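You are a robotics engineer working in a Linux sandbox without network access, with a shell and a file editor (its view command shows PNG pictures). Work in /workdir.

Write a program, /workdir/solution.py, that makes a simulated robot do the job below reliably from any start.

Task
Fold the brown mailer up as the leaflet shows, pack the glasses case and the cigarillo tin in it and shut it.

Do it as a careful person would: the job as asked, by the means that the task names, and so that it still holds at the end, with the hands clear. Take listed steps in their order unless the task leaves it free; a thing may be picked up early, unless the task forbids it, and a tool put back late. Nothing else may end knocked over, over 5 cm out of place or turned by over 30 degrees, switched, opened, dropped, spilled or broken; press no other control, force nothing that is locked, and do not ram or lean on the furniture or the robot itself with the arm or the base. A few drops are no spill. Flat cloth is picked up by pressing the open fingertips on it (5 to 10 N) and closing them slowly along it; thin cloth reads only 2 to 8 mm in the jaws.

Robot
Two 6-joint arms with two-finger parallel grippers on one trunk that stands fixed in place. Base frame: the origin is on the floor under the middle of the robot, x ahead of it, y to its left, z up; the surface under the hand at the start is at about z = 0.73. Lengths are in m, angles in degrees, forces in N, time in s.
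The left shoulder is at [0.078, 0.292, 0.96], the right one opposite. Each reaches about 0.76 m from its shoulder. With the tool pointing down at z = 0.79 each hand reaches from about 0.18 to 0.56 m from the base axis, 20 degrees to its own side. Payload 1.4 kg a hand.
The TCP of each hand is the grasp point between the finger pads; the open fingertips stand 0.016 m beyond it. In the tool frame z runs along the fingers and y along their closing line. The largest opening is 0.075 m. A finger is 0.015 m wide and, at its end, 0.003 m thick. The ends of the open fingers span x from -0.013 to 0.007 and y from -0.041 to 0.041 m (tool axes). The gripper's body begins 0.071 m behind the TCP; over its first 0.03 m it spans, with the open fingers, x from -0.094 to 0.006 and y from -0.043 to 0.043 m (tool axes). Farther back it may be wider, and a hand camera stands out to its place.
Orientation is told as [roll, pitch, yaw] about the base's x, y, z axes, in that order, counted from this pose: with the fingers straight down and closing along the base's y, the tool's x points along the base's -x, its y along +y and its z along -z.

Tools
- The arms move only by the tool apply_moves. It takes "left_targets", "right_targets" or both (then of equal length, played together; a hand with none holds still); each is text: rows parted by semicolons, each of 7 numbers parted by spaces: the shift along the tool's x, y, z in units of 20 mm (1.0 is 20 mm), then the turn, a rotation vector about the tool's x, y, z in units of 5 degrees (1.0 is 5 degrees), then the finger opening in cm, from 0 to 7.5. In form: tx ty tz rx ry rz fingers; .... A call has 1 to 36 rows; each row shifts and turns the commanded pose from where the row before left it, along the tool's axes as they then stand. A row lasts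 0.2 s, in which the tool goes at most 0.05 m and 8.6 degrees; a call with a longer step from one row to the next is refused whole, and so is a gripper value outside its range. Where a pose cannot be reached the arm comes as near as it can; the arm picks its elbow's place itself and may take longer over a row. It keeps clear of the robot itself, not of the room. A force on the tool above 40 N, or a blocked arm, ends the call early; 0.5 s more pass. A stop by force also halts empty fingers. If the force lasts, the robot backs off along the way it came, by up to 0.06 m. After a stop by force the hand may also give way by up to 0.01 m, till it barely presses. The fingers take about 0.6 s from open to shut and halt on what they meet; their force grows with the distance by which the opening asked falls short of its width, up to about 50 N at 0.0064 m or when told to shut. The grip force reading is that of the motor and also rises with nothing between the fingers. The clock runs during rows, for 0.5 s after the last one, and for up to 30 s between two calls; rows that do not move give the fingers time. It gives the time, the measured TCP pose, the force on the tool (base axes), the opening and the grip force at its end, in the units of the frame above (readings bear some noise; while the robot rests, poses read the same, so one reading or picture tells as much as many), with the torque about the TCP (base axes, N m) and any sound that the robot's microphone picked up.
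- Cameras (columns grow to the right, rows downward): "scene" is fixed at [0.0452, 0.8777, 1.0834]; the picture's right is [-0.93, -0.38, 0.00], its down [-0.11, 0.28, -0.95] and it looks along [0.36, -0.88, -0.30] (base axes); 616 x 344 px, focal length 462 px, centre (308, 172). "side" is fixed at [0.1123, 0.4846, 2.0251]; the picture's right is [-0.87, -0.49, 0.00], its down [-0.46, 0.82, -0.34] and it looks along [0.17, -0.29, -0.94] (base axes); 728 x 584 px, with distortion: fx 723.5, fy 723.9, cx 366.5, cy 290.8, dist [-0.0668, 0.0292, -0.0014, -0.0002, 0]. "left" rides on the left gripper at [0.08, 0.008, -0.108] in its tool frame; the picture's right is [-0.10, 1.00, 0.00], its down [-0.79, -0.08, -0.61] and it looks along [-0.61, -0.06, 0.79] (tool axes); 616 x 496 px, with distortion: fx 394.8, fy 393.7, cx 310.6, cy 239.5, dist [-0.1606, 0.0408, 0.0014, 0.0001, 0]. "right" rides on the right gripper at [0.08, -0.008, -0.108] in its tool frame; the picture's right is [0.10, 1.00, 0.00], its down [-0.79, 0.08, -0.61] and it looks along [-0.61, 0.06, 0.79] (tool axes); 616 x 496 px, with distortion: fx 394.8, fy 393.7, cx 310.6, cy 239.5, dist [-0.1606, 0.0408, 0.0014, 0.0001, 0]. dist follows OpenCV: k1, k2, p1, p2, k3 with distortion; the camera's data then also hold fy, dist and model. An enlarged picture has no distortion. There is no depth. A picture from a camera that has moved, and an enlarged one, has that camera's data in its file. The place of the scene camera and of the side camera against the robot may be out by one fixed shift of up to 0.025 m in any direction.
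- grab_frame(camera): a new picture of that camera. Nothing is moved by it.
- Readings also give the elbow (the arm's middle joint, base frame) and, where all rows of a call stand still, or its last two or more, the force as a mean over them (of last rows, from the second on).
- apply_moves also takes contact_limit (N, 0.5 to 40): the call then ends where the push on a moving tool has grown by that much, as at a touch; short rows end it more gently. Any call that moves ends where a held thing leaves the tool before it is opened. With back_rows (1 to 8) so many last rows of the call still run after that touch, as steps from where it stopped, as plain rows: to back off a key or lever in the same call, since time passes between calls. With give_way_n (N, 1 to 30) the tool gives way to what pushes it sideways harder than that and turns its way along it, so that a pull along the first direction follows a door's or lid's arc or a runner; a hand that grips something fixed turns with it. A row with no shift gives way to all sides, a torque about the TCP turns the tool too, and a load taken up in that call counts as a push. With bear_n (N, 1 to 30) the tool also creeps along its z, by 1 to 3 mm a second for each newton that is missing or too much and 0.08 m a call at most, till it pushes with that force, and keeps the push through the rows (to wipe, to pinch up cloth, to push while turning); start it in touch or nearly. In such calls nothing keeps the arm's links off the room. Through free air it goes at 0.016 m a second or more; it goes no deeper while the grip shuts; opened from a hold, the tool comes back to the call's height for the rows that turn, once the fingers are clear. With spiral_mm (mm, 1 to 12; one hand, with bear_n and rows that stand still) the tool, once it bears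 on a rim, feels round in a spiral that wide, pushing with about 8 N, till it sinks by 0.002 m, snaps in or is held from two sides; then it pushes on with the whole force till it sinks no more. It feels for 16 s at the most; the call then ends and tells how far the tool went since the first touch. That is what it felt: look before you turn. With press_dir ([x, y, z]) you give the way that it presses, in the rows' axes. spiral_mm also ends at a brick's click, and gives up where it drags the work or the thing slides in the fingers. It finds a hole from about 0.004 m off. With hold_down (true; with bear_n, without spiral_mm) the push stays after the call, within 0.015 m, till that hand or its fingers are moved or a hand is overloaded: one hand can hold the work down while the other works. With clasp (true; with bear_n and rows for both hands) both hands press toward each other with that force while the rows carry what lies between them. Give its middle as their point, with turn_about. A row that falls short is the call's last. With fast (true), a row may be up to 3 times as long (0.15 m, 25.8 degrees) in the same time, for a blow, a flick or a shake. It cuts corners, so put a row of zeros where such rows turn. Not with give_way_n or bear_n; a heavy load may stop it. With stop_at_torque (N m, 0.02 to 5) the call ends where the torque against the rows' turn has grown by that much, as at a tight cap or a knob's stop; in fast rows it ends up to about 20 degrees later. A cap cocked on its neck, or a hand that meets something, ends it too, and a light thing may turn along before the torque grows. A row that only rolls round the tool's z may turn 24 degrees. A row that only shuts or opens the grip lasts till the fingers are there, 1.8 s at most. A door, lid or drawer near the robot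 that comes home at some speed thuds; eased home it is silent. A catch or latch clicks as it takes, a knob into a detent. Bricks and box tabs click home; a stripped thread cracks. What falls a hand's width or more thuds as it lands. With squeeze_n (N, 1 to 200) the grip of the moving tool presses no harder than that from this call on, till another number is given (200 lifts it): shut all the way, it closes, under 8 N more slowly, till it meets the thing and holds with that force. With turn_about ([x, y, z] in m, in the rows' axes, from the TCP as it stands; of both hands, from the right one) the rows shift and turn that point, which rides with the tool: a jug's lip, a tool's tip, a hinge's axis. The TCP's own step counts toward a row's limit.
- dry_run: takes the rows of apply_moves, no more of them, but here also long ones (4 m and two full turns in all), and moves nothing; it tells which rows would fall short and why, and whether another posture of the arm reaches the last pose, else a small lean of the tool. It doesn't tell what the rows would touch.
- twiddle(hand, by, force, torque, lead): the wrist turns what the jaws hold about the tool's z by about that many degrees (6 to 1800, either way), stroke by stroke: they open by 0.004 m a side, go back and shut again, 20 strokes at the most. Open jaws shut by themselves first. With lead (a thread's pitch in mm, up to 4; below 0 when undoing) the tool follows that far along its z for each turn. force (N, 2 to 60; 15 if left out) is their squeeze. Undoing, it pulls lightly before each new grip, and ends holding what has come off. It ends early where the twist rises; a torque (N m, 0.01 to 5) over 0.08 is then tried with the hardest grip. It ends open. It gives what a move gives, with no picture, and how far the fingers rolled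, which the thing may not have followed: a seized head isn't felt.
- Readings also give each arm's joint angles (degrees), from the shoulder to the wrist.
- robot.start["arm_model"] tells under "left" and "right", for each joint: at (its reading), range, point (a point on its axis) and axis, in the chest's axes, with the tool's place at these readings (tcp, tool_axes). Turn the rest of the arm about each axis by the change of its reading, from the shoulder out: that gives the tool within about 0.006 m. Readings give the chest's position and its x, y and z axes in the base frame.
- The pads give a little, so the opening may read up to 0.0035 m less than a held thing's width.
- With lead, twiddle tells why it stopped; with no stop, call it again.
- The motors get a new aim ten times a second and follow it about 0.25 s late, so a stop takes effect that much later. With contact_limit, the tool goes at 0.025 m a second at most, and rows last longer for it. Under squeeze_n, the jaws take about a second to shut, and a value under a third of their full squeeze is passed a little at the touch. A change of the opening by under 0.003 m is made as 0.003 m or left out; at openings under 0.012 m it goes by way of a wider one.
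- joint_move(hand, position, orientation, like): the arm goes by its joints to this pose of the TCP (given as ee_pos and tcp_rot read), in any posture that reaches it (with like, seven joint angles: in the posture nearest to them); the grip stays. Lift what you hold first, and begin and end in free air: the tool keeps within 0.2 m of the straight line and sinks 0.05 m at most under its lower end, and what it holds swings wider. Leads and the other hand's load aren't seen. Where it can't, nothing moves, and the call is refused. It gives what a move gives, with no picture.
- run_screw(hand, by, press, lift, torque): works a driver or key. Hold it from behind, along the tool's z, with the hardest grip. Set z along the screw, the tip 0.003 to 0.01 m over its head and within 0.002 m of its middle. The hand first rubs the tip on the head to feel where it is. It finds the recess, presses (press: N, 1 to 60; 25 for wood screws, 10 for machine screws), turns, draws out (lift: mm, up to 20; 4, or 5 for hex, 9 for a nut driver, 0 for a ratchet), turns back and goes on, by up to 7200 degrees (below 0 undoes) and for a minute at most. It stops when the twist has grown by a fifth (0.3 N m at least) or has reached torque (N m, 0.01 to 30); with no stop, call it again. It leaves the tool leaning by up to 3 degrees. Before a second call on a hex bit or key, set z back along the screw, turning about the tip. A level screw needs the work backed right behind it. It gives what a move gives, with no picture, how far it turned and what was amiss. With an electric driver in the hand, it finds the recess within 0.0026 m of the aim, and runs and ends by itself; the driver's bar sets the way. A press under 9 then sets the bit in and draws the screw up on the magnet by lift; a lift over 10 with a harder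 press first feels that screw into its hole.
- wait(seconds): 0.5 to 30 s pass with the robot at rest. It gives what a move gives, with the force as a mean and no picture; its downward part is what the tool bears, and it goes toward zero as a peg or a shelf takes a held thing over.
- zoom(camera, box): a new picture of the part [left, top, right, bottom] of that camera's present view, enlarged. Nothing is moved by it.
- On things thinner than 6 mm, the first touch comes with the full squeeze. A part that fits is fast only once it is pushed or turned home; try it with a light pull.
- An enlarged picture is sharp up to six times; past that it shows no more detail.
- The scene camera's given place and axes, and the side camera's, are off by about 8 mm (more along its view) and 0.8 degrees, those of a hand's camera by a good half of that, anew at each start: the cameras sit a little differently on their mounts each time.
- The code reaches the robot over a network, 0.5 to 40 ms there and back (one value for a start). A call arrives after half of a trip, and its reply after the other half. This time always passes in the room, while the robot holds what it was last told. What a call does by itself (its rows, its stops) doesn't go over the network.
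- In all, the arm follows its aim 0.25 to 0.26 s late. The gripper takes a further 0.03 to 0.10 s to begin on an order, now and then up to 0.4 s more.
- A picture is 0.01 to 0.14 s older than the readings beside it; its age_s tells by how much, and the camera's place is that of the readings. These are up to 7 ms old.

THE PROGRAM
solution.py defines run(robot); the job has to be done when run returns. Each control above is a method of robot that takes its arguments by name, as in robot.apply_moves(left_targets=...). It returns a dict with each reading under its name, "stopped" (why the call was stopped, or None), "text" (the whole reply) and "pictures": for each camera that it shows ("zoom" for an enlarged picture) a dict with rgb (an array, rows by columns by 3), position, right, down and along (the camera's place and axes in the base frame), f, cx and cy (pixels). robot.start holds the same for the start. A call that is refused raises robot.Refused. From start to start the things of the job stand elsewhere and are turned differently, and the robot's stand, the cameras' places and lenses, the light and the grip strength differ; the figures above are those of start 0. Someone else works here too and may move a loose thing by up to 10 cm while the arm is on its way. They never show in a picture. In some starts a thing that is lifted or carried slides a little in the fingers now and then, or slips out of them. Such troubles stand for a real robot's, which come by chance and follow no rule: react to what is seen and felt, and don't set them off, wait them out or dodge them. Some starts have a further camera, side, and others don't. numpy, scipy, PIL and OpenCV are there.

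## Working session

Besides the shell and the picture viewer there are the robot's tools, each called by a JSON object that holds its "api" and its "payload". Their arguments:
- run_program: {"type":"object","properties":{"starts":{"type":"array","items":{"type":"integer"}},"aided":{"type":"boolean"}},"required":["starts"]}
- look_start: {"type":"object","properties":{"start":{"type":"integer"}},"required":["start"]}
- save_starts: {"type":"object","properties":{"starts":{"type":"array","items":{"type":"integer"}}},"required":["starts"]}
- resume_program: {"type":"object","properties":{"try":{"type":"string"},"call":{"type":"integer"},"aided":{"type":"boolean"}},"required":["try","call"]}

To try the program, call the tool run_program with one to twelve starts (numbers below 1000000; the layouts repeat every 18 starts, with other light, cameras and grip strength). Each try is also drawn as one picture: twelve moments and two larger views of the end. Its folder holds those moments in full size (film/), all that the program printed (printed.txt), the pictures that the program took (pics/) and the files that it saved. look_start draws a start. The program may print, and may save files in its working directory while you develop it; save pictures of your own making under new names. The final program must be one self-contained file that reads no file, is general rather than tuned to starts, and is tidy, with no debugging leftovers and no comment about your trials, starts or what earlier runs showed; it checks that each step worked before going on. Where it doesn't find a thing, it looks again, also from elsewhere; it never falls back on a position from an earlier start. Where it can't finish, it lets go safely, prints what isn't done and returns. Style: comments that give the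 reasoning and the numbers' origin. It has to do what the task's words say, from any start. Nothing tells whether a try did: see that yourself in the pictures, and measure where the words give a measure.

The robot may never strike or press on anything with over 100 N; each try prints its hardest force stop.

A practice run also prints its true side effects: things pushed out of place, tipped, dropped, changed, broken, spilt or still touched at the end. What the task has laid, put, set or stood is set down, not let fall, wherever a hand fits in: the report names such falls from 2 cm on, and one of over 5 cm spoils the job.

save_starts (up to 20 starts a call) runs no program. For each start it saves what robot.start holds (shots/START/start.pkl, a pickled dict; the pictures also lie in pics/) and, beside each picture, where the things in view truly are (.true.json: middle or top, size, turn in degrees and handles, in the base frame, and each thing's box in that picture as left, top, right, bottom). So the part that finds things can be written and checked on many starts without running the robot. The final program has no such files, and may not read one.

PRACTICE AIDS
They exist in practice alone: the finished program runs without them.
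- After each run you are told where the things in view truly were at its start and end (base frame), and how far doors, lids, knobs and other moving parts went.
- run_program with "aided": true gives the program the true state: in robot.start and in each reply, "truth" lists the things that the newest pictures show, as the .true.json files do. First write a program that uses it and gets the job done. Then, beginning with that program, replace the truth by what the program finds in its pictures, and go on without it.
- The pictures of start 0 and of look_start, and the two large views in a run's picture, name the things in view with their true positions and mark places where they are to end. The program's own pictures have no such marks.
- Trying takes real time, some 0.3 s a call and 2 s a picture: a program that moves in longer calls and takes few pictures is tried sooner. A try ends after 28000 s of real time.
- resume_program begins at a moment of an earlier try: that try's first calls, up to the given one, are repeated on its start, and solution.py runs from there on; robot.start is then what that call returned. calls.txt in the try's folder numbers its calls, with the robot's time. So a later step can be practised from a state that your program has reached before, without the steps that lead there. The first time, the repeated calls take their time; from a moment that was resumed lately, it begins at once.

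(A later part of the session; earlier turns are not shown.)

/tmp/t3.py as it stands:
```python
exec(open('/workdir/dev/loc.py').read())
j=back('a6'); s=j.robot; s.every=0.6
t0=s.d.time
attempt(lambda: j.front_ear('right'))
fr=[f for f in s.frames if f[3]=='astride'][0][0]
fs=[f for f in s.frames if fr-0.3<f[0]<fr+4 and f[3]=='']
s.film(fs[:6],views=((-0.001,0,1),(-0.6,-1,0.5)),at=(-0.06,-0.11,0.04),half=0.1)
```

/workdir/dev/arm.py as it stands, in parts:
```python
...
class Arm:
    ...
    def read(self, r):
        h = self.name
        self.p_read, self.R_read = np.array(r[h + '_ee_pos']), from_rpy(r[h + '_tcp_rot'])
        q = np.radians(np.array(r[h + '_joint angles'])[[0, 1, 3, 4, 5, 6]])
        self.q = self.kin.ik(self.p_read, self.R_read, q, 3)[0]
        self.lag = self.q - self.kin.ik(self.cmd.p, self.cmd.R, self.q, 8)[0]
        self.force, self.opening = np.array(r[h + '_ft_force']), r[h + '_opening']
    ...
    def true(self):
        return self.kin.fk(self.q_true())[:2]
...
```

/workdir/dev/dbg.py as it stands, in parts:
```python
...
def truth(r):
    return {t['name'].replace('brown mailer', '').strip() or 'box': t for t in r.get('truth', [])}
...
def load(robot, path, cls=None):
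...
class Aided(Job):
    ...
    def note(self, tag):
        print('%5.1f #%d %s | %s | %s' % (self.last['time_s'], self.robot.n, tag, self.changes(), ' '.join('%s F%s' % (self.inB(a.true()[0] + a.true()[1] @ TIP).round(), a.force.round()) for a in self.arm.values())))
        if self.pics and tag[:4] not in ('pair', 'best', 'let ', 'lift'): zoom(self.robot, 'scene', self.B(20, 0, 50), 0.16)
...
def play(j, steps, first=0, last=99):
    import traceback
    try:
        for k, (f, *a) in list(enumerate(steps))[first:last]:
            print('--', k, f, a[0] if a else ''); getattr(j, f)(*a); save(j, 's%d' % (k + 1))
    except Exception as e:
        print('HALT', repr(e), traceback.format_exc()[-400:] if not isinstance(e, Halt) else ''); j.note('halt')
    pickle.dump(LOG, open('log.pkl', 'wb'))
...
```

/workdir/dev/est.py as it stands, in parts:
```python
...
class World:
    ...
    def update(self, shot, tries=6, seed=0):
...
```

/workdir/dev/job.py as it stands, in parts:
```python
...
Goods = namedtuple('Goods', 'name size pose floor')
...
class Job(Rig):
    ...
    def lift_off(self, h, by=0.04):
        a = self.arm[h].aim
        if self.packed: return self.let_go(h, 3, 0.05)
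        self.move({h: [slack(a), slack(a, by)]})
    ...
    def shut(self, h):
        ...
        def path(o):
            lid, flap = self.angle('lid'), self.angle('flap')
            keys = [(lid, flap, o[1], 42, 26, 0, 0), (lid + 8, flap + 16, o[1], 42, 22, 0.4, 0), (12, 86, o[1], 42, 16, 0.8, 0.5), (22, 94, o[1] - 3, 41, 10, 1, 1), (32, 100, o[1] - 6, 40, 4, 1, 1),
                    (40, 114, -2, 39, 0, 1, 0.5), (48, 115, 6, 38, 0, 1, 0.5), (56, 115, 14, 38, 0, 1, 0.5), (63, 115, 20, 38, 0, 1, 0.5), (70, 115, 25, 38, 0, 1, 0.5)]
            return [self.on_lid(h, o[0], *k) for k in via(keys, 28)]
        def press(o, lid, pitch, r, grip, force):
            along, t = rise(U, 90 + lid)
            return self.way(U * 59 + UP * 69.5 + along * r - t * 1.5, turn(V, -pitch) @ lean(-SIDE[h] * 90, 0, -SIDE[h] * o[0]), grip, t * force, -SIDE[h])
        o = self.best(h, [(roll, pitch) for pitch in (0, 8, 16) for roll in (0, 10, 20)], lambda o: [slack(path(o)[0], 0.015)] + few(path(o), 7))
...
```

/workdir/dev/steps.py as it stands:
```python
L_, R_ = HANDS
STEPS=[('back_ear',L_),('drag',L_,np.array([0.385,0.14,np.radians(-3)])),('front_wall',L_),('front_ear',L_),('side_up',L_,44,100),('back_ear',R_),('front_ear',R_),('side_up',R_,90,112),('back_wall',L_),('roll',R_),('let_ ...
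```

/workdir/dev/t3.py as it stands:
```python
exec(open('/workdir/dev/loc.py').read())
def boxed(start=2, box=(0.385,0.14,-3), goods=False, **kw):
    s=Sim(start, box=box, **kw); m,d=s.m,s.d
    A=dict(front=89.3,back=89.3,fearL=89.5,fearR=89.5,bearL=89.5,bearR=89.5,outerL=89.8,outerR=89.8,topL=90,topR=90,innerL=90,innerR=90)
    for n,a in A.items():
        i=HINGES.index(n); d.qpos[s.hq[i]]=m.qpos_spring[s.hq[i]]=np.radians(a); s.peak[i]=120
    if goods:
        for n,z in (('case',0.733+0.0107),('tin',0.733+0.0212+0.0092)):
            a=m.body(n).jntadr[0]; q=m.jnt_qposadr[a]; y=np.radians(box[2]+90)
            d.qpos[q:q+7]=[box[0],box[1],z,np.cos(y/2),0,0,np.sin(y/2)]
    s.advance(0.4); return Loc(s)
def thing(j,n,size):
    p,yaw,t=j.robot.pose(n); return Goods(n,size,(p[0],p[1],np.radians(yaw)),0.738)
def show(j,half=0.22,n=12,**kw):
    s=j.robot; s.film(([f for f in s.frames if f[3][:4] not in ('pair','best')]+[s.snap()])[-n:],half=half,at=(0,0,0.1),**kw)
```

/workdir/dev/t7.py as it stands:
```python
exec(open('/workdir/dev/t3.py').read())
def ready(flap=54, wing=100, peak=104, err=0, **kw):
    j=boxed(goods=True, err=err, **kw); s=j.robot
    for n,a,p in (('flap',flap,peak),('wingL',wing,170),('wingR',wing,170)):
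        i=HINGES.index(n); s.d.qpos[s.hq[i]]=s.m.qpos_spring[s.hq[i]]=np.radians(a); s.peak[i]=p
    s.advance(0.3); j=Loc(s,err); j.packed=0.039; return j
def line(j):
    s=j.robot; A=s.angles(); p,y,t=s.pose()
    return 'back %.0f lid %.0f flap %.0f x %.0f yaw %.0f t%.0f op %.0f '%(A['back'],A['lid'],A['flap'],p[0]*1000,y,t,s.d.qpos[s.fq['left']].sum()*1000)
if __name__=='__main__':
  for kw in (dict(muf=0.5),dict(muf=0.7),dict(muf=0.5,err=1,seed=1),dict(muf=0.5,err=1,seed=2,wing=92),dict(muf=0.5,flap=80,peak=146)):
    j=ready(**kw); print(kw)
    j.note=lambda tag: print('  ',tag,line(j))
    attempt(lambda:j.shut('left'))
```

```bash
cd /workdir/dev; sed -i 's/grip, t \* force, -SIDE\[h\])/grip, t * force, SIDE[h])/' job.py; python3 - <<'E'
s=open('/workdir/dev/job.py').read()
s=s.replace("(12, 86, o[1], 42, 16, 0.8, 0.5), (22, 94, o[1] - 3, 41, 10, 1, 1), (32, 100, o[1] - 6, 40, 4, 1, 1),","(12, 88, o[1], 42, 16, 0.7, 1), (18, 100, o[1] - 3, 41, 8, 0.8, 1.5), (27, 110, o[1] - 6, 40, 2, 0.8, 1.5),")
s=s.replace("(40, 114, -2, 39, 0, 1, 0.5), (48, 115, 6, 38, 0, 1, 0.5), (56, 115, 14, 38, 0, 1, 0.5), (63, 115, 20, 38, 0, 1, 0.5), (70, 115, 25, 38, 0, 1, 0.5)","(38, 117, -4, 39, 0, 0.8, 1), (47, 118, 5, 38, 0, 0.8, 1), (55, 118, 13, 38, 0, 0.8, 1), (63, 118, 20, 38, 0, 0.8, 1), (70, 118, 25, 38, 0, 0.8, 1)")
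open('/workdir/dev/job.py','w').write(s)
E
time python3 t7.py
```

```text
{'muf': 0.5}
   best 0.020 (20, 0) back 90 lid 0 flap 54 x 384 yaw -3 t0 op 75 
   bent back 91 lid 29 flap 116 x 384 yaw -3 t0 op 50 
   entered back 91 lid 72 flap 97 x 396 yaw -3 t0 op 51 
   down back 91 lid 92 flap 88 x 378 yaw -4 t0 op 75 
   off back 90 lid 77 flap 96 x 376 yaw -4 t0 op 75 
   pressed back 91 lid 92 flap 88 x 376 yaw -4 t0 op -1 
   rest back 90 lid 77 flap 95 x 375 yaw -4 t0 op -1 
{'muf': 0.7}
   best 0.020 (20, 0) back 90 lid 0 flap 54 x 384 yaw -3 t0 op 75 
   bent back 91 lid 27 flap 116 x 383 yaw -3 t0 op 51 
   entered back 91 lid 72 flap 100 x 395 yaw -3 t0 op 51 
   down back 91 lid 91 flap 88 x 374 yaw -4 t0 op 75 
   off back 90 lid 76 flap 96 x 373 yaw -4 t0 op 75 
   pressed back 91 lid 92 flap 88 x 375 yaw -4 t0 op -1 
   rest back 90 lid 77 flap 95 x 375 yaw -4 t0 op -1 
{'muf': 0.5, 'err': 1, 'seed': 1}
   best 0.022 (20, 0) back 90 lid 0 flap 54 x 384 yaw -3 t0 op 75 
   bent back 91 lid 32 flap 115 x 384 yaw -3 t0 op 52 
   entered back 91 lid 74 flap 98 x 395 yaw -3 t0 op 53 
   down back 91 lid 91 flap 88 x 376 yaw -4 t0 op 75 
   off back 90 lid 79 flap 96 x 373 yaw -4 t0 op 75 
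   pressed back 91 lid 92 flap 88 x 374 yaw -3 t0 op -1 
   rest back 90 lid 78 flap 94 x 372 yaw -4 t0 op -1 
{'muf': 0.5, 'err': 1, 'seed': 2, 'wing': 92}
   best 0.019 (20, 0) back 90 lid 0 flap 54 x 385 yaw -3 t0 op 75 
   bent back 91 lid 6 flap 129 x 381 yaw -3 t0 op 51 
   entered back 91 lid 26 flap 79 x 373 yaw -2 t0 op 61 
   down back 83 lid 27 flap 88 x 348 yaw -5 t16 op 75 
   off back 89 lid 7 flap 68 x 327 yaw -4 t0 op 75 
   pressed back 83 lid 41 flap 90 x 301 yaw -5 t20 op 63 
   rest back 83 lid 8 flap 84 x 247 yaw -4 t2 op 62 
{'muf': 0.5, 'flap': 80, 'peak': 146}
   best 0.020 (10, 0) back 90 lid 0 flap 81 x 384 yaw -3 t0 op 75 
   bent back 91 lid 27 flap 116 x 384 yaw -3 t0 op 51 
   entered back 89 lid 68 flap 116 x 386 yaw -3 t0 op 51 
   down back 91 lid 92 flap 88 x 368 yaw -4 t0 op 75 
   off back 91 lid 52 flap 83 x 367 yaw -4 t0 op 75 
   pressed back 91 lid 87 flap 47 x 372 yaw -4 t0 op -1 
   rest back 91 lid 51 flap 67 x 373 yaw -4 t0 op -1 
real	0m35.586s
user	0m35.717s
sys	0m0.052s
```

```bash
cd /workdir; python3 - <<'E'
import json,glob
T={}
for f in glob.glob('shots/2/pics/*.true.json'):
    T.update({t['name']:t for t in json.load(open(f))['things']})
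for n,t in T.items():
    if 'mailer' not in n: print(n,{k:v for k,v in t.items() if k!='name'})
E
tail -30 runs/045_start2/printed.txt | cut -c1-200; ls runs/045_start2
```

```text
glasses case {'centre': [0.405, -0.208, 0.748], 'size': [0.135, 0.052, 0.021], 'yaw': -117.0, 'tilt': 0, 'foot_top_z': [0.738, 0.759]}
cigarillo tin {'centre': [0.483, -0.248, 0.747], 'size': [0.105, 0.048, 0.018], 'yaw': -117.0, 'tilt': 0, 'foot_top_z': [0.738, 0.756]}
347.8 #231 free [89.6, 90.5, 88.9, 89.2, 89.2, 89.5, None] [-21.8  92.9 104.1] [-0.  1. -1.] 0.0394 True [0.384, 0.145, 0.731]
SAVED r at call 231
351.1 #237 above [89.6, 90.5, 88.9, 89.2, 89.2, 89.5, 89.5] [ 3.2 92.5 83.5] [-1.  0. -2.] 0.0 True [0.384, 0.145, 0.731]
352.5 #238 press 0 [90.3, 90.9, 88.8, 89.3, 89.2, 89.8, 89.8] [ 3.3 91.4 75. ] [-5.  1. 11.] 0.0 True [0.384, 0.145, 0.731]
353.6 #239 press 5 [90.3, 90.9, 88.8, 89.3, 89.2, 89.9, 89.9] [ 4.6 92.2 75.4] [-5.  1. 13.] 0.0 True [0.384, 0.145, 0.731]
354.7 #240 press 10 [90.3, 93.6, 86.7, 89.3, 89.3, 90.0, 90.0] [ 5.3 92.2 74.9] [-4.  0. 20.] 0.0 True [0.384, 0.145, 0.731]
356.0 #241 press 16 [90.3, 94.0, 86.3, 89.3, 89.3, 90.0, 90.0] [ 2.4 91.9 71. ] [-4.  0. 25.] 0.0 True [0.384, 0.145, 0.731]
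362.0 #247 above [89.6, 93.2, 86.1, 89.3, 89.3, 89.5, 89.5] [32.9 94.1 83.3] [-0.  1. -2.] 0.0 True [0.384, 0.145, 0.731]
363.3 #248 press 0 [89.6, 93.2, 86.1, 89.4, 89.2, 89.5, 89.5] [35.3 92.6 74.9] [-4.  1.  8.] 0.0 True [0.384, 0.145, 0.731]
364.4 #249 press 5 [89.7, 93.2, 86.1, 89.4, 89.2, 89.5, 89.5] [36.7 92.8 75.1] [-4.  0. 14.] 0.0 True [0.384, 0.145, 0.731]
365.5 #250 press 10 [90.3, 93.2, 86.1, 89.4, 89.1, 89.8, 89.8] [36.8 91.7 75. ] [-3.  2. 16.] 0.0 True [0.384, 0.145, 0.731]
366.9 #251 press 16 [90.3, 94.1, 86.1, 89.4, 89.1, 90.0, 90.0] [34.9 92.8 73.1] [-2.  0. 22.] 0.0 True [0.384, 0.145, 0.731]
Traceback (most recent call last):
  File "solution.py", line 990, in run
    j.travel('right', j.way((0, 40, 110), lean(90, 0, 0), 7.5))
    ~~~~~~~~^^^^^^^^^^^^^^^^^^^^^^^^^^^^^^^^^^^^^^^^^^^^^^^^^^^
  File "solution.py", line 565, in travel
    self.move({h: via + [to]}, step=0.04, deg=8)
    ~~~~~~~~~^^^^^^^^^^^^^^^^^^^^^^^^^^^^^^^^^^^
  File "solution.py", line 504, in move
    out = [a.command(x) for x in fill(a.aim, w, step, deg)]
           ~~~~~~~~~^^^
  File "solution.py", line 443, in command
    if err > 0.004: raise Halt('the %s arm cannot reach %s' % (self.name, np.round(way.p, 3)))
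                    ^^^^^^^^^^^^^^^^^^^^^^^^^^^^^^^^^^^^^^^^^^^^^^^^^^^^^^^^^^^^^^^^^^^^^^^^^^
<run_path>.Halt: the right arm cannot reach [0.4 0.1 0.9]
calls.txt
film
film.png
pics
printed.txt
r.pkl
solution.py
```

```bash
cd /workdir/dev
cat > e25.py <<'E'
def run(robot):
    j = load(robot, '/workdir/runs/045_start2/r.pkl')
    j.pics = True
    j.lift_off('right', 0.11); j.note('up')
    case = Goods('case', (0.135, 0.052, 0.021), (0.405, -0.208, np.radians(-117)), 0.738)
    tin = Goods('tin', (0.105, 0.048, 0.018), (0.483, -0.248, np.radians(-117)), 0.738)
    print(list(truth(j.last)))
    play(j, [('pack', case), ('pack', tin), ('flap', R_), ('wing', R_), ('wing', L_), ('shut', L_)])
    print(j.sounds[-1500:])
E
./mk.sh base.py vis.py body.py est.py arm.py job.py dbg.py steps.py e25.py
```

```text
(no output)
```

{"api": "resume_program", "payload": {"try": "045_start2", "call": 231, "aided": true}}

```text
start 2: the program ran to its end; ended at 524 s after 124 calls; force stops 0; side effects: none; picture: runs/046_start2/film.png
truly, at the start (base frame, m): brown mailer middle [0.346, 0.14, 0.731], turned -106.0 degrees; glasses case middle [0.405, -0.208, 0.748], turned -117.0 degrees; brown mailer inside top [0.35, 0.138, 0.733], turned -106.0 degrees; cigarillo tin middle [0.483, -0.248, 0.747], turned -117.0 degrees; brown mailer left outer wall middle [0.383, 0.267, 0.731], turned to -0.0 degrees (shut 90.0, open 0.0); brown mailer front wall middle [0.257, 0.165, 0.731], turned to 0.0 degrees (shut 90.0, open 0.0); brown mailer left front ear middle [0.291, 0.281, 0.731], turned to -0.0 degrees (shut 90.0, open 0.0); brown mailer back wall middle [0.435, 0.114, 0.731], turned to -0.0 degrees (shut 90.0, open 0.0); brown mailer left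 wall top middle [0.393, 0.303, 0.731], turned to 0.0 degrees (shut 90.0, open 0.0); brown mailer left back ear middle [0.468, 0.231, 0.731], turned to 0.0 degrees (shut 90.0, open 0.0); brown mailer left inner wall middle [0.403, 0.338, 0.731], turned to 0.0 degrees (shut 90.0, open 0.0); brown mailer right outer wall middle [0.309, 0.012, 0.731], turned to -0.0 degrees (shut 90.0, open 0.0); brown mailer right front ear middle [0.224, 0.048, 0.731], turned to -0.0 degrees (shut 90.0, open 0.0); brown mailer right back ear middle [0.4, -0.002, 0.731], turned to 0.0 degrees (shut 90.0, open 0.0); brown mailer lid middle [0.523, 0.088, 0.731], turned to -0.0 degrees (shut 90.0, open 0.0); brown mailer left lid wing middle [0.554, 0.196, 0.731], turned to 0.0 degrees (shut 90.0, open 0.0)
truly, at the end (base frame, m): brown mailer middle [0.387, 0.144, 0.731], turned -93.0 degrees; glasses case middle [0.383, 0.145, 0.743], turned -93.0 degrees; brown mailer inside top [0.391, 0.144, 0.733], turned -93.0 degrees; cigarillo tin middle [0.382, 0.143, 0.763], turned -93.0 degrees; brown mailer lid middle [0.387, 0.144, 0.797], turned to 91.2 degrees (shut 90.0, open 0.0); brown mailer left wall top middle [0.392, 0.239, 0.799], turned to 90.4 degrees (shut 90.0, open 0.0); brown mailer front wall middle [0.327, 0.147, 0.765], turned to 89.2 degrees (shut 90.0, open 0.0); brown mailer tuck flap middle [0.33, 0.147, 0.764], turned to 88.4 degrees (shut 90.0, open 0.0); brown mailer right wall top middle [0.381, 0.049, 0.8], turned to 88.0 degrees (shut 90.0, open 0.0); brown mailer left lid wing middle [0.393, 0.228, 0.772], turned to 97.7 degrees (shut 90.0, open 0.0); brown mailer right lid wing middle [0.383, 0.06, 0.772], turned to 97.5 degrees (shut 90.0, open 0.0); brown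 mailer left front ear middle [0.359, 0.241, 0.765], turned to 89.5 degrees (shut 90.0, open 0.0); brown mailer left inner wall middle [0.392, 0.235, 0.766], turned to 89.0 degrees (shut 90.0, open 0.0); brown mailer back wall middle [0.445, 0.141, 0.766], turned to 91.1 degrees (shut 90.0, open 0.0); brown mailer left outer wall middle [0.392, 0.242, 0.766], turned to 89.6 degrees (shut 90.0, open 0.0); brown mailer right inner wall middle [0.382, 0.053, 0.766], turned to 91.4 degrees (shut 90.0, open 0.0)
truly, parts that move: brown mailer left outer wall turns from 90 (shut) to 0 (open) degrees: -0 at the start, -0 to 90.4 on the way, 89.6 at the end; brown mailer front wall turns from 90 (shut) to 0 (open) degrees: 0 at the start, 0 to 89.9 on the way, 89.2 at the end; brown mailer left front ear turns from 90 (shut) to 0 (open) degrees: -0 at the start, -0 to 90.3 on the way, 89.5 at the end; brown mailer back wall turns from 90 (shut) to 0 (open) degrees: -0 at the start, -0 to 91.1 on the way, 91.1 at the end; brown mailer left wall top turns from 90 (shut) to 0 (open) degrees: 0 at the start, 0 to 98.3 on the way, 90.4 at the end; brown mailer left back ear turns from 90 (shut) to 0 (open) degrees: 0 at the start, 0 to 90.4 on the way, 89.5 at the end; brown mailer left inner wall turns from 90 (shut) to 0 (open) degrees: 0 at the start, 0 to 108 on the way, 89 at the end; brown mailer right outer wall turns from 90 (shut) to 0 (open) degrees: -0 at the start, -0 to 89.6 on the way, 89.6 at the end
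-25.  44.] F[-1. -3. 10.]
SAVED s5 at call 333
-- 5 shut left
492.1 #336 free |  box 383 143 -3 t0 | [ 57. 139. 124.] F[-2. -2.  0.] [-58. -46.  95.] F[-0.  0. -2.]
496.5 #338 best 0.020 (20, 0) |  box 383 143 -3 t0 | [ 57. 140. 124.] F[-3. -1. -0.] [ -63. -399.  221.] F[-1. -0. -1.]
507.8 #341 bent | flap=115 lid=24 back=91 box 383 143 -3 t0 | [  2.  -8. 139.] F[-1.  2.  8.] [ -63. -399.  222.] F[ 0.  0. -1.]
512.4 #344 entered | flap=113 lid=71 box 387 144 -3 t0 | [-26.  -6.  83.] F[ 0. -0.  2.] [ -64. -399.  224.] F[ 1. -0. -1.]
515.5 #346 down | lid=91 flap=88 box 387 144 -3 t0 | [-40.  -2.  74.] F[-2.  0.  7.] [ -64. -399.  224.] F[-0. -0. -2.]
517.3 #349 off |  box 387 144 -3 t0 | [-43.  -5. 126.] F[-0. -0. -2.] [ -67. -401.  224.] F[-0. -1. -1.]
522.2 #351 pressed |  box 387 144 -3 t0 | [-30.  -3.  69.] F[ 0.  0. 14.] [ -67. -401.  225.] F[-2. -0. -1.]
524.4 #354 rest |  box 387 144 -3 t0 | [-33.  -3. 171.] F[-0.  0. -1.] [ -67. -401.  225.] F[-1. -0. -0.]
SAVED s6 at call 355
4.4]
left_ft_force: [0.1, 0.2, 14.3]
left_mean force: [0.23, 0.14, 10.03]
left_torque: [0.05, -0.13, 0.07]
left_opening: 0.0
left_grasp_force: 21.4
left_joint angles: [25.1, 18.0, 0.0, 122.9, 28.3, 71.2, -67.0]
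left_elbow: [0.152, 0.2571, 1.2109]
right_ee_pos: [0.2981, -0.2521, 0.9717]
right_tcp_rot: [-0.9, -0.5, -2.2]
right_ft_force: [-1.6, -0.5, -0.9]
right_mean force: [-0.41, 0.09, -1.02]
right_torque: [0.06, -0.01, 0.03]
right_opening: 0.0749
right_grasp_force: 0.1
right_joint angles: [9.9, 2.8, 0.0, 103.6, 73.4, 91.0, 12.1]
right_elbow: [0.0919, -0.2942, 1.224]
left joints allow a turn about the tool's z of: [50.0, -200.0]
chest position: [-0.0002, -0.0002, 0.9599]
chest axes: [[1.0, 0.0, 0.0002], [0.0, 1.0, 0.0001], [-0.0002, -0.0001, 1.0]]time_s: 524.4
left_ee_pos: [0.3522, 0.1448, 0.9195]
left_tcp_rot: [2.8, -21.9, -94.4]
left_ft_force: [-0.4, 0.1, -0.7]
left_torque: [0.01, -0.03, -0.03]
left_opening: 0.0
left_grasp_force: 40.1
left_joint angles: [25.0, 7.9, 0.0, 109.3, 52.0, 70.6, -67.0]
left_elbow: [0.111, 0.276, 1.221]
right_ee_pos: [0.2982, -0.2521, 0.9719]
right_tcp_rot: [-0.9, -0.5, -2.2]
right_ft_force: [-0.7, -0.1, -0.5]
right_torque: [0.05, 0.0, 0.03]
right_opening: 0.0749
right_grasp_force: 0.0
right_joint angles: [9.9, 2.7, 0.0, 103.6, 73.4, 91.0, 12.1]
right_elbow: [0.0919, -0.2942, 1.224]
left joints allow a turn about the tool's z of: [50.0, -190.0]
chest position: [-0.0001, -0.0001, 0.9599]
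chest axes: [[1.0, 0.0, 0.0], [0.0, 1.0, 0.0], [0.0, 0.0, 1.0]]
```

```bash
cd /workdir; grep -n "" runs/046_start2/printed.txt | head -70 | cut -c1-210; grep -c click runs/046_start2/printed.txt; grep -i -n "click\|thud\|sound" runs/046_start2/calls.txt | head; ls runs/046_start2 runs/046_start2/pics | head -80
```

```text
1:350.7 #232 up | topL=90 fearL=90 innerL=89 outerL=90 bearL=90 box 384 145 -2 t0 | [-28.  94.  99.] F[-0.  0. -2.] [ -5. -45. 116.] F[-0. -0. -1.]
2:['box', 'glasses case', 'inside', 'cigarillo tin', 'left wall top', 'left front ear', 'right wall top', 'left inner wall', 'left outer wall', 'lid', 'right lid wing', 'left back ear', 'right inner wall', 'lef
3:-- 0 pack Goods(name='case', size=(0.135, 0.052, 0.021), pose=(0.405, -0.208, np.float64(-2.0420352248333655)), floor=0.738)
4:353.7 #234 best 0.025 (1, 20) | front=89 back=89 box 384 145 -2 t0 | [-89. 275. 220.] F[-2. -2. -1.] [ -8. -49. 116.] F[ 1. -1. -2.]
5:361.5 #241 around |  box 384 145 -2 t0 | [-91. 275. 221.] F[-2. -1. -1.] [  33. -350.   11.] F[0. 0. 1.]
6:364.1 #243 gripped 0.0515 |  box 384 145 -2 t0 | [-91. 275. 221.] F[-2. -1. -0.] [  33. -351.   10.] F[0. 2. 4.]
7:369.9 #247 over |  box 384 145 -2 t0 | [-90. 275. 221.] F[-2. -1. -0.] [-0.  5. 83.] F[-2. -4. -2.]
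8:375.2 #253 set | lid=-4 box 384 145 -2 t0 | [-90. 275. 221.] F[-2. -1. -1.] [-4.  4.  9.] F[-0. -1.  5.]
9:378.2 #257 rest | lid=-3 box 384 145 -2 t0 | [-90. 275. 221.] F[-2. -2. -1.] [-27. -18.  93.] F[ 3.  3. -0.]
10:SAVED s1 at call 258
11:-- 1 pack Goods(name='tin', size=(0.105, 0.048, 0.018), pose=(0.483, -0.248, np.float64(-2.0420352248333655)), floor=0.738)
12:379.8 #259 best 0.065 (1, 30) |  box 384 145 -2 t0 | [-90. 275. 221.] F[-0. -2. -0.] [-25. -14.  92.] F[3. 4. 0.]
13:387.0 #264 around |  box 384 145 -2 t0 | [-90. 276. 221.] F[-0. -1. -2.] [ 112. -387.    9.] F[ 0. -0.  2.]
14:389.8 #266 gripped 0.0476 |  box 384 145 -2 t0 | [-90. 276. 221.] F[-2. -1. -1.] [ 112. -386.    8.] F[-0. -1.  3.]
15:396.0 #270 over |  box 384 145 -2 t0 | [-90. 276. 221.] F[-1. -0. -1.] [-3.  5. 86.] F[-2. -4. -0.]
16:401.3 #276 set |  box 384 145 -2 t0 | [-90. 276. 221.] F[-0. -0. -0.] [-4.  3. 28.] F[-1.  0.  4.]
17:404.2 #280 rest |  box 384 145 -2 t0 | [-90. 276. 221.] F[-1. -0. -1.] [-27. -19.  94.] F[ 3.  3. -0.]
18:SAVED s2 at call 281
19:-- 2 flap right
20:404.2 #281 pair 0.004 (90, 104) hold [-59.  47.  49.] [ -0. -40. -90.] |  box 384 145 -2 t0 | [-90. 276. 221.] F[-1. -0. -1.] [-27. -19.  94.] F[ 3.  3. -0.]
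21:427.3 #294 gripped | flap=-2 lid=-2 box 384 145 -2 t0 | [-57.  46.  44.] F[-0.  1. 11.] [ 71. -46. 205.] F[-1. -2.  0.]
22:435.8 #297 over | flap=104 box 384 145 -2 t0 | [-58.  46.  44.] F[ 2.  2. 10.] [ 44. -46. 175.] F[-3. -1.  1.]
23:441.4 #302 free | flap=57 box 384 145 -2 t0 | [-57.  46.  44.] F[0. 2. 8.] [  41. -107.  188.] F[ 1.  2. -2.]
24:SAVED s3 at call 303
25:-- 3 wing right
26:441.4 #303 best 0.015 (-90, 75) |  box 384 145 -2 t0 | [-57.  46.  44.] F[0. 2. 8.] [  41. -107.  188.] F[ 1.  2. -2.]
27:446.3 #306 behind |  box 384 144 -2 t0 | [-57.  46.  44.] F[1. 0. 6.] [ 110. -128.  119.] F[-2. -0.  1.]
28:453.1 #308 over | wingR=172 lid=1 box 384 143 -3 t0 | [-57.  45.  44.] F[0. 1. 8.] [ 59. -55. 125.] F[1. 4. 2.]
29:455.8 #310 pinched |  box 384 143 -3 t0 | [-57.  45.  44.] F[0. 1. 9.] [ 59. -55. 126.] F[ 1.  4. -0.]
30:458.2 #313 rest | wingR=98 box 384 143 -3 t0 | [-58.  46.  44.] F[ 0.  2. 11.] [  58. -133.  124.] F[ 2.  2. -1.]
31:SAVED s4 at call 314
32:-- 4 wing left
33:461.3 #317 free | lid=-1 box 384 143 -3 t0 | [-55.  77.  98.] F[-0. -1. -1.] [  56. -133.  123.] F[ 3.  1. -1.]
34:461.3 #318 pair 0.016 (90, 38) hold [-59. -26.  48.] [  0. -25.  90.] |  box 384 143 -3 t0 | [-55.  77.  98.] F[-0. -1. -1.] [  56. -133.  123.] F[ 3.  1. -1.]
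35:477.1 #325 behind |  box 383 143 -3 t0 | [117. 129. 126.] F[4. 0. 1.] [-62. -25.  44.] F[-1. -0. 10.]
36:483.9 #327 over | wingL=172 box 383 143 -3 t0 | [ 58.  53. 128.] F[-3. -3.  0.] [-62. -25.  44.] F[-1. -2. 10.]
37:486.7 #329 pinched |  box 383 143 -3 t0 | [ 58.  53. 128.] F[-3. -4. -0.] [-62. -25.  44.] F[-1. -1. 10.]
38:489.0 #332 rest | wingL=98 box 383 143 -3 t0 | [ 59. 140. 123.] F[-2. -1. -0.] [-62. -25.  44.] F[-1. -3. 10.]
39:SAVED s5 at call 333
40:-- 5 shut left
41:492.1 #336 free |  box 383 143 -3 t0 | [ 57. 139. 124.] F[-2. -2.  0.] [-58. -46.  95.] F[-0.  0. -2.]
42:496.5 #338 best 0.020 (20, 0) |  box 383 143 -3 t0 | [ 57. 140. 124.] F[-3. -1. -0.] [ -63. -399.  221.] F[-1. -0. -1.]
43:507.8 #341 bent | flap=115 lid=24 back=91 box 383 143 -3 t0 | [  2.  -8. 139.] F[-1.  2.  8.] [ -63. -399.  222.] F[ 0.  0. -1.]
44:512.4 #344 entered | flap=113 lid=71 box 387 144 -3 t0 | [-26.  -6.  83.] F[ 0. -0.  2.] [ -64. -399.  224.] F[ 1. -0. -1.]
45:515.5 #346 down | lid=91 flap=88 box 387 144 -3 t0 | [-40.  -2.  74.] F[-2.  0.  7.] [ -64. -399.  224.] F[-0. -0. -2.]
46:517.3 #349 off |  box 387 144 -3 t0 | [-43.  -5. 126.] F[-0. -0. -2.] [ -67. -401.  224.] F[-0. -1. -1.]
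47:522.2 #351 pressed |  box 387 144 -3 t0 | [-30.  -3.  69.] F[ 0.  0. 14.] [ -67. -401.  225.] F[-2. -0. -1.]
48:524.4 #354 rest |  box 387 144 -3 t0 | [-33.  -3. 171.] F[-0.  0. -1.] [ -67. -401.  225.] F[-1. -0. -0.]
49:SAVED s6 at call 355
50:4.4]
51:left_ft_force: [0.1, 0.2, 14.3]
52:left_mean force: [0.23, 0.14, 10.03]
53:left_torque: [0.05, -0.13, 0.07]
54:left_opening: 0.0
55:left_grasp_force: 21.4
56:left_joint angles: [25.1, 18.0, 0.0, 122.9, 28.3, 71.2, -67.0]
57:left_elbow: [0.152, 0.2571, 1.2109]
58:right_ee_pos: [0.2981, -0.2521, 0.9717]
59:right_tcp_rot: [-0.9, -0.5, -2.2]
60:right_ft_force: [-1.6, -0.5, -0.9]
61:right_mean force: [-0.41, 0.09, -1.02]
62:right_torque: [0.06, -0.01, 0.03]
63:right_opening: 0.0749
64:right_grasp_force: 0.1
65:right_joint angles: [9.9, 2.8, 0.0, 103.6, 73.4, 91.0, 12.1]
66:right_elbow: [0.0919, -0.2942, 1.224]
67:left joints allow a turn about the tool's z of: [50.0, -200.0]
68:chest position: [-0.0002, -0.0002, 0.9599]
69:chest axes: [[1.0, 0.0, 0.0002], [0.0, 1.0, 0.0001], [-0.0002, -0.0001, 1.0]]time_s: 524.4
70:left_ee_pos: [0.3522, 0.1448, 0.9195]
0
runs/046_start2:
calls.txt
film
film.png
log.pkl
pics
printed.txt
s1.pkl
s2.pkl
s3.pkl
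s4.pkl
s5.pkl
s6.pkl
solution.py

runs/046_start2/pics:
274_left.json
274_left.png
276_zoom.json
276_zoom.png
286_zoom.json
286_zoom.png
288_zoom.json
288_zoom.png
292_zoom.json
292_zoom.png
298_zoom.json
298_zoom.png
302_right.json
302_right.png
303_zoom.json
303_zoom.png
310_zoom.json
310_zoom.png
312_zoom.json
312_zoom.png
316_zoom.json
316_zoom.png
323_zoom.json
323_zoom.png
326_right.json
326_right.png
327_zoom.json
327_zoom.png
335_right.json
335_right.png
342_zoom.json
342_zoom.png
345_zoom.json
345_zoom.png
349_right.json
349_right.png
350_zoom.json
350_zoom.png
353_right.json
353_right.png
355_zoom.json
355_zoom.png
357_zoom.json
357_zoom.png
359_zoom.json
359_zoom.png
361_right.json
361_right.png
362_zoom.json
362_zoom.png
365_left.json
365_left.png
366_zoom.json
366_zoom.png
373_left.json
373_left.png
375_zoom.json
375_zoom.png
377_zoom.json
377_zoom.png
379_zoom.json
379_zoom.png
381_left.json
381_left.png
```

View /workdir/runs/046_start2/film.png

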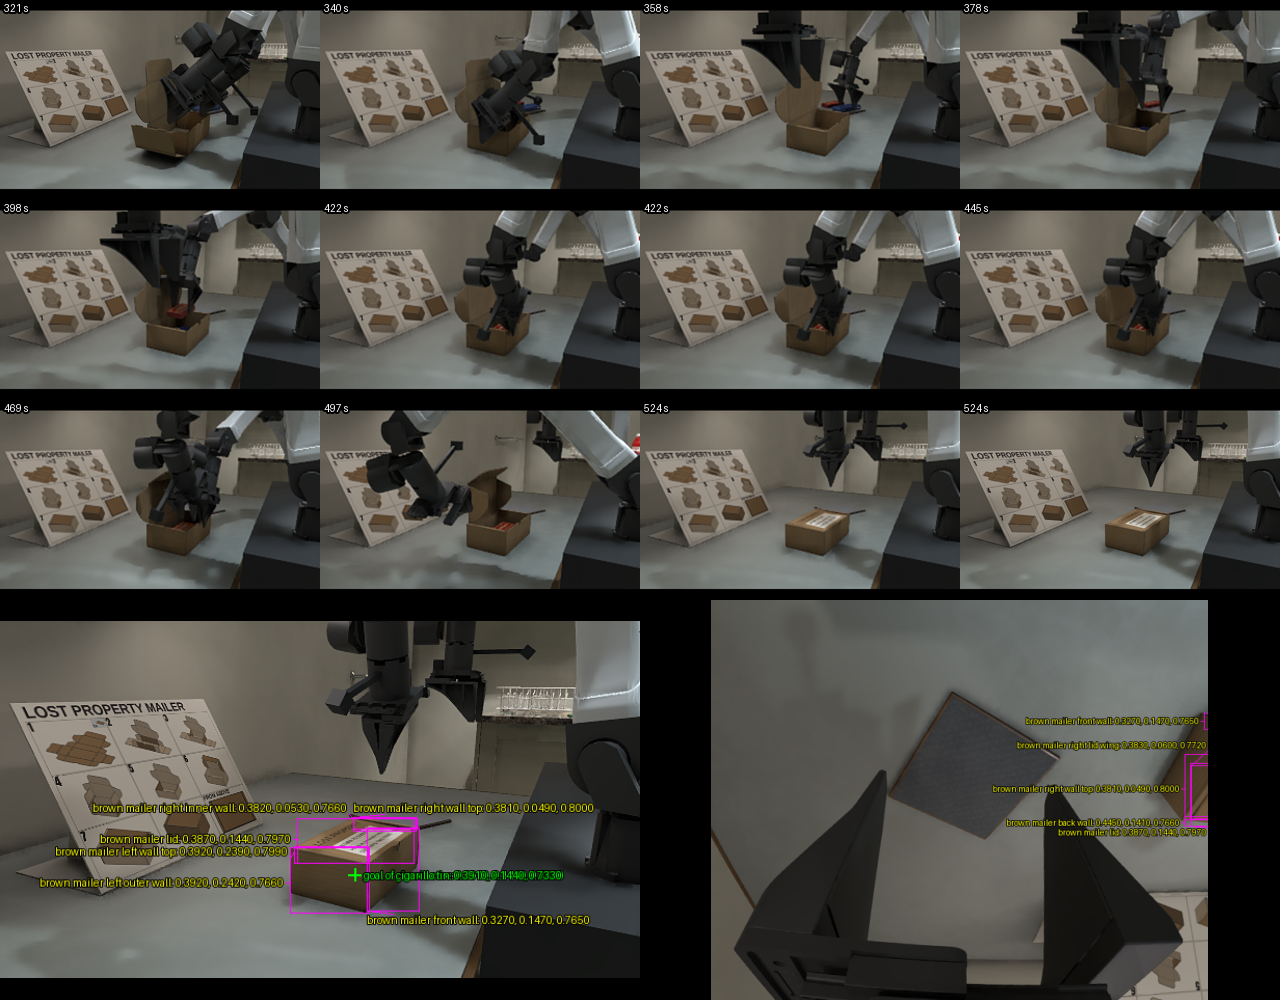

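```bash
cd /workdir
cp dev/job.py dev/job_046.py; cp dev/arm.py dev/arm_046.py
python3 - <<'E'
import pickle,re,json,glob,numpy as np
class X: pass
import sys
d=pickle.load(open('runs/046_start2/s6.pkl','rb'))
s=d['extra']['sounds']
for m in re.finditer(r'[^\n]*(click|thud|sound|heard|left the tool)[^\n]*',s): print(m.group(0)[:200], re.findall(r'time_s: ([\d.]+)',s[:m.end()+300])[-1:])
for k in range(18):
    T={}
    for f in glob.glob('shots/%d/pics/*.true.json'%k):
        T.update({t['name']:t for t in json.load(open(f))['things']})
    print(k, [ (n[:14], t['centre'][:2], t.get('yaw')) for n,t in T.items() if 'mailer ' not in n], sorted(p.split('_')[-1][:-4] for p in glob.glob('shots/%d/pics/*.png'%k)))
E
```

```text
heard: click, clicktime_s: 346.1 ['346.1']
stopped in row 6 (left hand): the held thing left the tool; the commanded pose is now the measured onetime_s: 512.4 ['512.4']
0 [('brown mailer', [0.273, 0.217], -105.0), ('glasses case', [0.31, -0.233], -9.0), ('cigarillo tin', [0.324, -0.147], -9.0), ('grey parts boa', [0.317, -0.191], -9.0)] ['left', 'right', 'scene', 'side']
1 [('brown mailer', [0.31, 0.297], -62.0), ('glasses case', [0.345, -0.119], 66.0), ('cigarillo tin', [0.265, -0.083], 66.0), ('grey parts boa', [0.306, -0.101], 66.0)] ['left', 'right', 'scene', 'side']
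2 [('brown mailer', [0.346, 0.14], -106.0), ('glasses case', [0.405, -0.208], -117.0), ('cigarillo tin', [0.483, -0.248], -117.0)] ['left', 'right', 'scene', 'side']
3 [('brown mailer', [0.435, 0.188], -98.0), ('glasses case', [0.507, -0.205], 166.0), ('cigarillo tin', [0.485, -0.29], 166.0), ('grey parts boa', [0.496, -0.247], 166.0)] ['left', 'right', 'scene', 'side']
4 [('brown mailer', [0.401, 0.142], -122.0), ('glasses case', [0.486, -0.202], 176.0), ('cigarillo tin', [0.479, -0.29], 176.0)] ['left', 'right', 'scene', 'side']
5 [('brown mailer', [0.439, 0.089], -53.0), ('glasses case', [0.565, -0.232], 145.0), ('cigarillo tin', [0.514, -0.304], 145.0)] ['left', 'right', 'scene', 'side']
6 [('brown mailer', [0.341, 0.135], -54.0), ('glasses case', [0.458, -0.284], 150.0), ('cigarillo tin', [0.413, -0.36], 150.0)] ['left', 'right', 'scene', 'side']
7 [('brown mailer', [0.35, 0.141], -114.0), ('glasses case', [0.42, -0.219], -93.0), ('cigarillo tin', [0.508, -0.224], -93.0)] ['left', 'right', 'scene', 'side']
8 [('brown mailer', [0.428, 0.015], -116.0), ('glasses case', [0.537, -0.331], 76.0), ('cigarillo tin', [0.452, -0.31], 76.0), ('grey parts boa', [0.496, -0.321], 76.0), ('yellow napkin', [0.587, 0.742], None)] ['left', 'right', 'scene', 'side']
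9 [('brown mailer', [0.404, 0.283], -102.0), ('glasses case', [0.397, -0.123], -107.0), ('cigarillo tin', [0.481, -0.149], -107.0)] ['left', 'right', 'scene', 'side']
10 [('brown mailer', [0.325, 0.233], -101.0), ('glasses case', [0.433, -0.188], -106.0), ('cigarillo tin', [0.518, -0.212], -106.0)] ['left', 'right', 'scene', 'side']
11 [('brown mailer', [0.306, 0.027], -104.0), ('glasses case', [0.404, -0.417], -29.0), ('cigarillo tin', [0.446, -0.34], -29.0), ('grey parts boa', [0.424, -0.38], -29.0)] ['left', 'right', 'scene', 'side']
12 [('brown mailer', [0.449, 0.151], -64.0), ('glasses case', [0.588, -0.322], 140.0), ('cigarillo tin', [0.532, -0.39], 140.0), ('yellow napkin', [0.587, 0.692], None), ('white linen tu', [0.6, 0.695], -90.0)] ['left', 'right', 'scene', 'side']
13 [('brown mailer', [0.368, 0.252], -46.0), ('glasses case', [0.464, -0.255], 45.0), ('cigarillo tin', [0.402, -0.193], 45.0), ('grey parts boa', [0.434, -0.225], 45.0)] ['left', 'right', 'scene', 'side']
14 [('brown mailer', [0.443, 0.123], -68.0), ('glasses case', [0.541, -0.22], 153.0), ('cigarillo tin', [0.501, -0.298], 153.0)] ['left', 'right', 'scene', 'side']
15 [('brown mailer', [0.382, 0.171], -53.0), ('glasses case', [0.514, -0.192], 47.0), ('cigarillo tin', [0.449, -0.133], 47.0)] ['left', 'right', 'scene', 'side']
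16 [('brown mailer', [0.479, 0.155], -79.0), ('glasses case', [0.584, -0.177], 116.0), ('cigarillo tin', [0.505, -0.216], 116.0), ('grey parts boa', [0.545, -0.197], 116.0)] ['left', 'right', 'scene', 'side']
17 [('brown mailer', [0.463, 0.17], -124.0), ('glasses case', [0.438, -0.151], -149.0), ('cigarillo tin', [0.483, -0.226], -149.0)] ['left', 'right', 'scene', 'side']
```

```bash
cd /workdir; cat dev/sheet.py; ls runs/039_start2/pics/*.png | grep -v zoom | wc -l; python3 dev/sheet.py 039 5 380 'pics/*[t].png' '0:25'; python3 - <<'E'
import json,glob
for k in range(18):
    T={}
    for f in glob.glob('/workdir/shots/%d/pics/*.true.json'%k):
        T.update({t['name']:t for t in json.load(open(f))['things']})
    c=json.load(open('/workdir/shots/%d/pics/000_scene.json'%k)) if glob.glob('/workdir/shots/%d/pics/000_scene.json'%k) else json.load(open(sorted(glob.glob('/workdir/shots/%d/pics/*scene.json'%k))[0]))
    print(k,[T[n].get('size') for n in ('brown mailer','glasses case','cigarillo tin')], [round(x,2) for x in c['position']], [round(x,2) for x in c['along']], round(c['f']))
E
```

```text
import sys,glob,cv2,numpy as np
# usage: sheet.py runprefix cols width pattern [slice]
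d=sorted(glob.glob('/workdir/runs/%s*'%sys.argv[1]))[-1]
cols=int(sys.argv[2]); w=int(sys.argv[3])
fs=[f for f in sorted(glob.glob(d+'/'+(sys.argv[4] if len(sys.argv)>4 else 'pics/*.png'))) if '/000_' not in f]
if len(sys.argv)>5: fs=eval('fs[%s]'%sys.argv[5])
ims=[]
for f in fs:
    im=cv2.imread(f); im=cv2.resize(im,(w,int(im.shape[0]*w/im.shape[1])),interpolation=cv2.INTER_AREA)
    im=(255*(im/255.)**0.75).astype(np.uint8)
    cv2.putText(im,f.split('/')[-1][:-4],(3,14),0,0.5,(0,0,255),1); ims.append(im)
rows=[]
for i in range(0,len(ims),cols):
    r=ims[i:i+cols]; h=max(x.shape[0] for x in r)
    r=[np.pad(x,((0,h-x.shape[0]),(0,0),(0,0))) for x in r]+[np.zeros((h,w,3),np.uint8)]*(cols-len(r))
    rows.append(np.hstack(r))
cv2.imwrite('/workdir/pics/a.png',np.vstack(rows)); print(d,len(fs))
22
/workdir/runs/039_start2 22
0 [[0.196, 0.118, 0.003], [0.135, 0.052, 0.021], [0.105, 0.048, 0.018]] [0.05, 0.88, 1.08] [0.36, -0.88, -0.3] 462
1 [[0.196, 0.118, 0.003], [0.135, 0.052, 0.021], [0.105, 0.048, 0.018]] [0.24, 0.99, 1.21] [0.19, -0.87, -0.46] 416
2 [[0.196, 0.118, 0.003], [0.135, 0.052, 0.021], [0.105, 0.048, 0.018]] [0.11, 0.79, 1.03] [0.45, -0.86, -0.23] 462
3 [[0.196, 0.118, 0.003], [0.135, 0.052, 0.021], [0.105, 0.048, 0.018]] [0.25, 0.9, 1.1] [0.31, -0.9, -0.31] 473
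4 [[0.196, 0.118, 0.003], [0.135, 0.052, 0.021], [0.105, 0.048, 0.018]] [0.01, 0.69, 1.12] [0.61, -0.72, -0.34] 473
5 [[0.196, 0.118, 0.003], [0.135, 0.052, 0.021], [0.105, 0.048, 0.018]] [0.08, 0.69, 1.16] [0.52, -0.75, -0.41] 419
6 [[0.196, 0.118, 0.003], [0.135, 0.052, 0.021], [0.105, 0.048, 0.018]] [0.65, 0.78, 1.25] [-0.27, -0.81, -0.51] 360
7 [[0.196, 0.118, 0.003], [0.135, 0.052, 0.021], [0.105, 0.048, 0.018]] [-0.21, 0.61, 1.28] [0.69, -0.56, -0.46] 473
8 [[0.196, 0.118, 0.003], [0.135, 0.052, 0.021], [0.105, 0.048, 0.018]] [0.3, -0.83, 1.04] [0.19, 0.95, -0.26] 473
9 [[0.196, 0.118, 0.003], [0.135, 0.052, 0.021], [0.105, 0.048, 0.018]] [-0.07, 0.76, 1.14] [0.58, -0.72, -0.38] 465
10 [[0.196, 0.118, 0.003], [0.135, 0.052, 0.021], [0.105, 0.048, 0.018]] [-0.01, 0.81, 1.08] [0.52, -0.8, -0.31] 453
11 [[0.196, 0.118, 0.003], [0.135, 0.052, 0.021], [0.105, 0.048, 0.018]] [0.14, 0.74, 1.09] [0.39, -0.87, -0.3] 473
12 [[0.196, 0.118, 0.003], [0.135, 0.052, 0.021], [0.105, 0.048, 0.018]] [-0.01, -1.2, 1.16] [0.39, 0.89, -0.24] 473
13 [[0.196, 0.118, 0.003], [0.135, 0.052, 0.021], [0.105, 0.048, 0.018]] [0.17, 0.94, 1.16] [0.31, -0.86, -0.4] 460
14 [[0.196, 0.118, 0.003], [0.135, 0.052, 0.021], [0.105, 0.048, 0.018]] [0.23, 0.81, 1.08] [0.39, -0.87, -0.3] 450
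15 [[0.196, 0.118, 0.003], [0.135, 0.052, 0.021], [0.105, 0.048, 0.018]] [-0.02, 0.75, 1.27] [0.61, -0.62, -0.5] 430
16 [[0.196, 0.118, 0.003], [0.135, 0.052, 0.021], [0.105, 0.048, 0.018]] [0.63, 0.98, 1.11] [-0.03, -0.95, -0.3] 473
17 [[0.196, 0.118, 0.003], [0.135, 0.052, 0.021], [0.105, 0.048, 0.018]] [0.5, 0.89, 1.06] [0.07, -0.96, -0.28] 455
```

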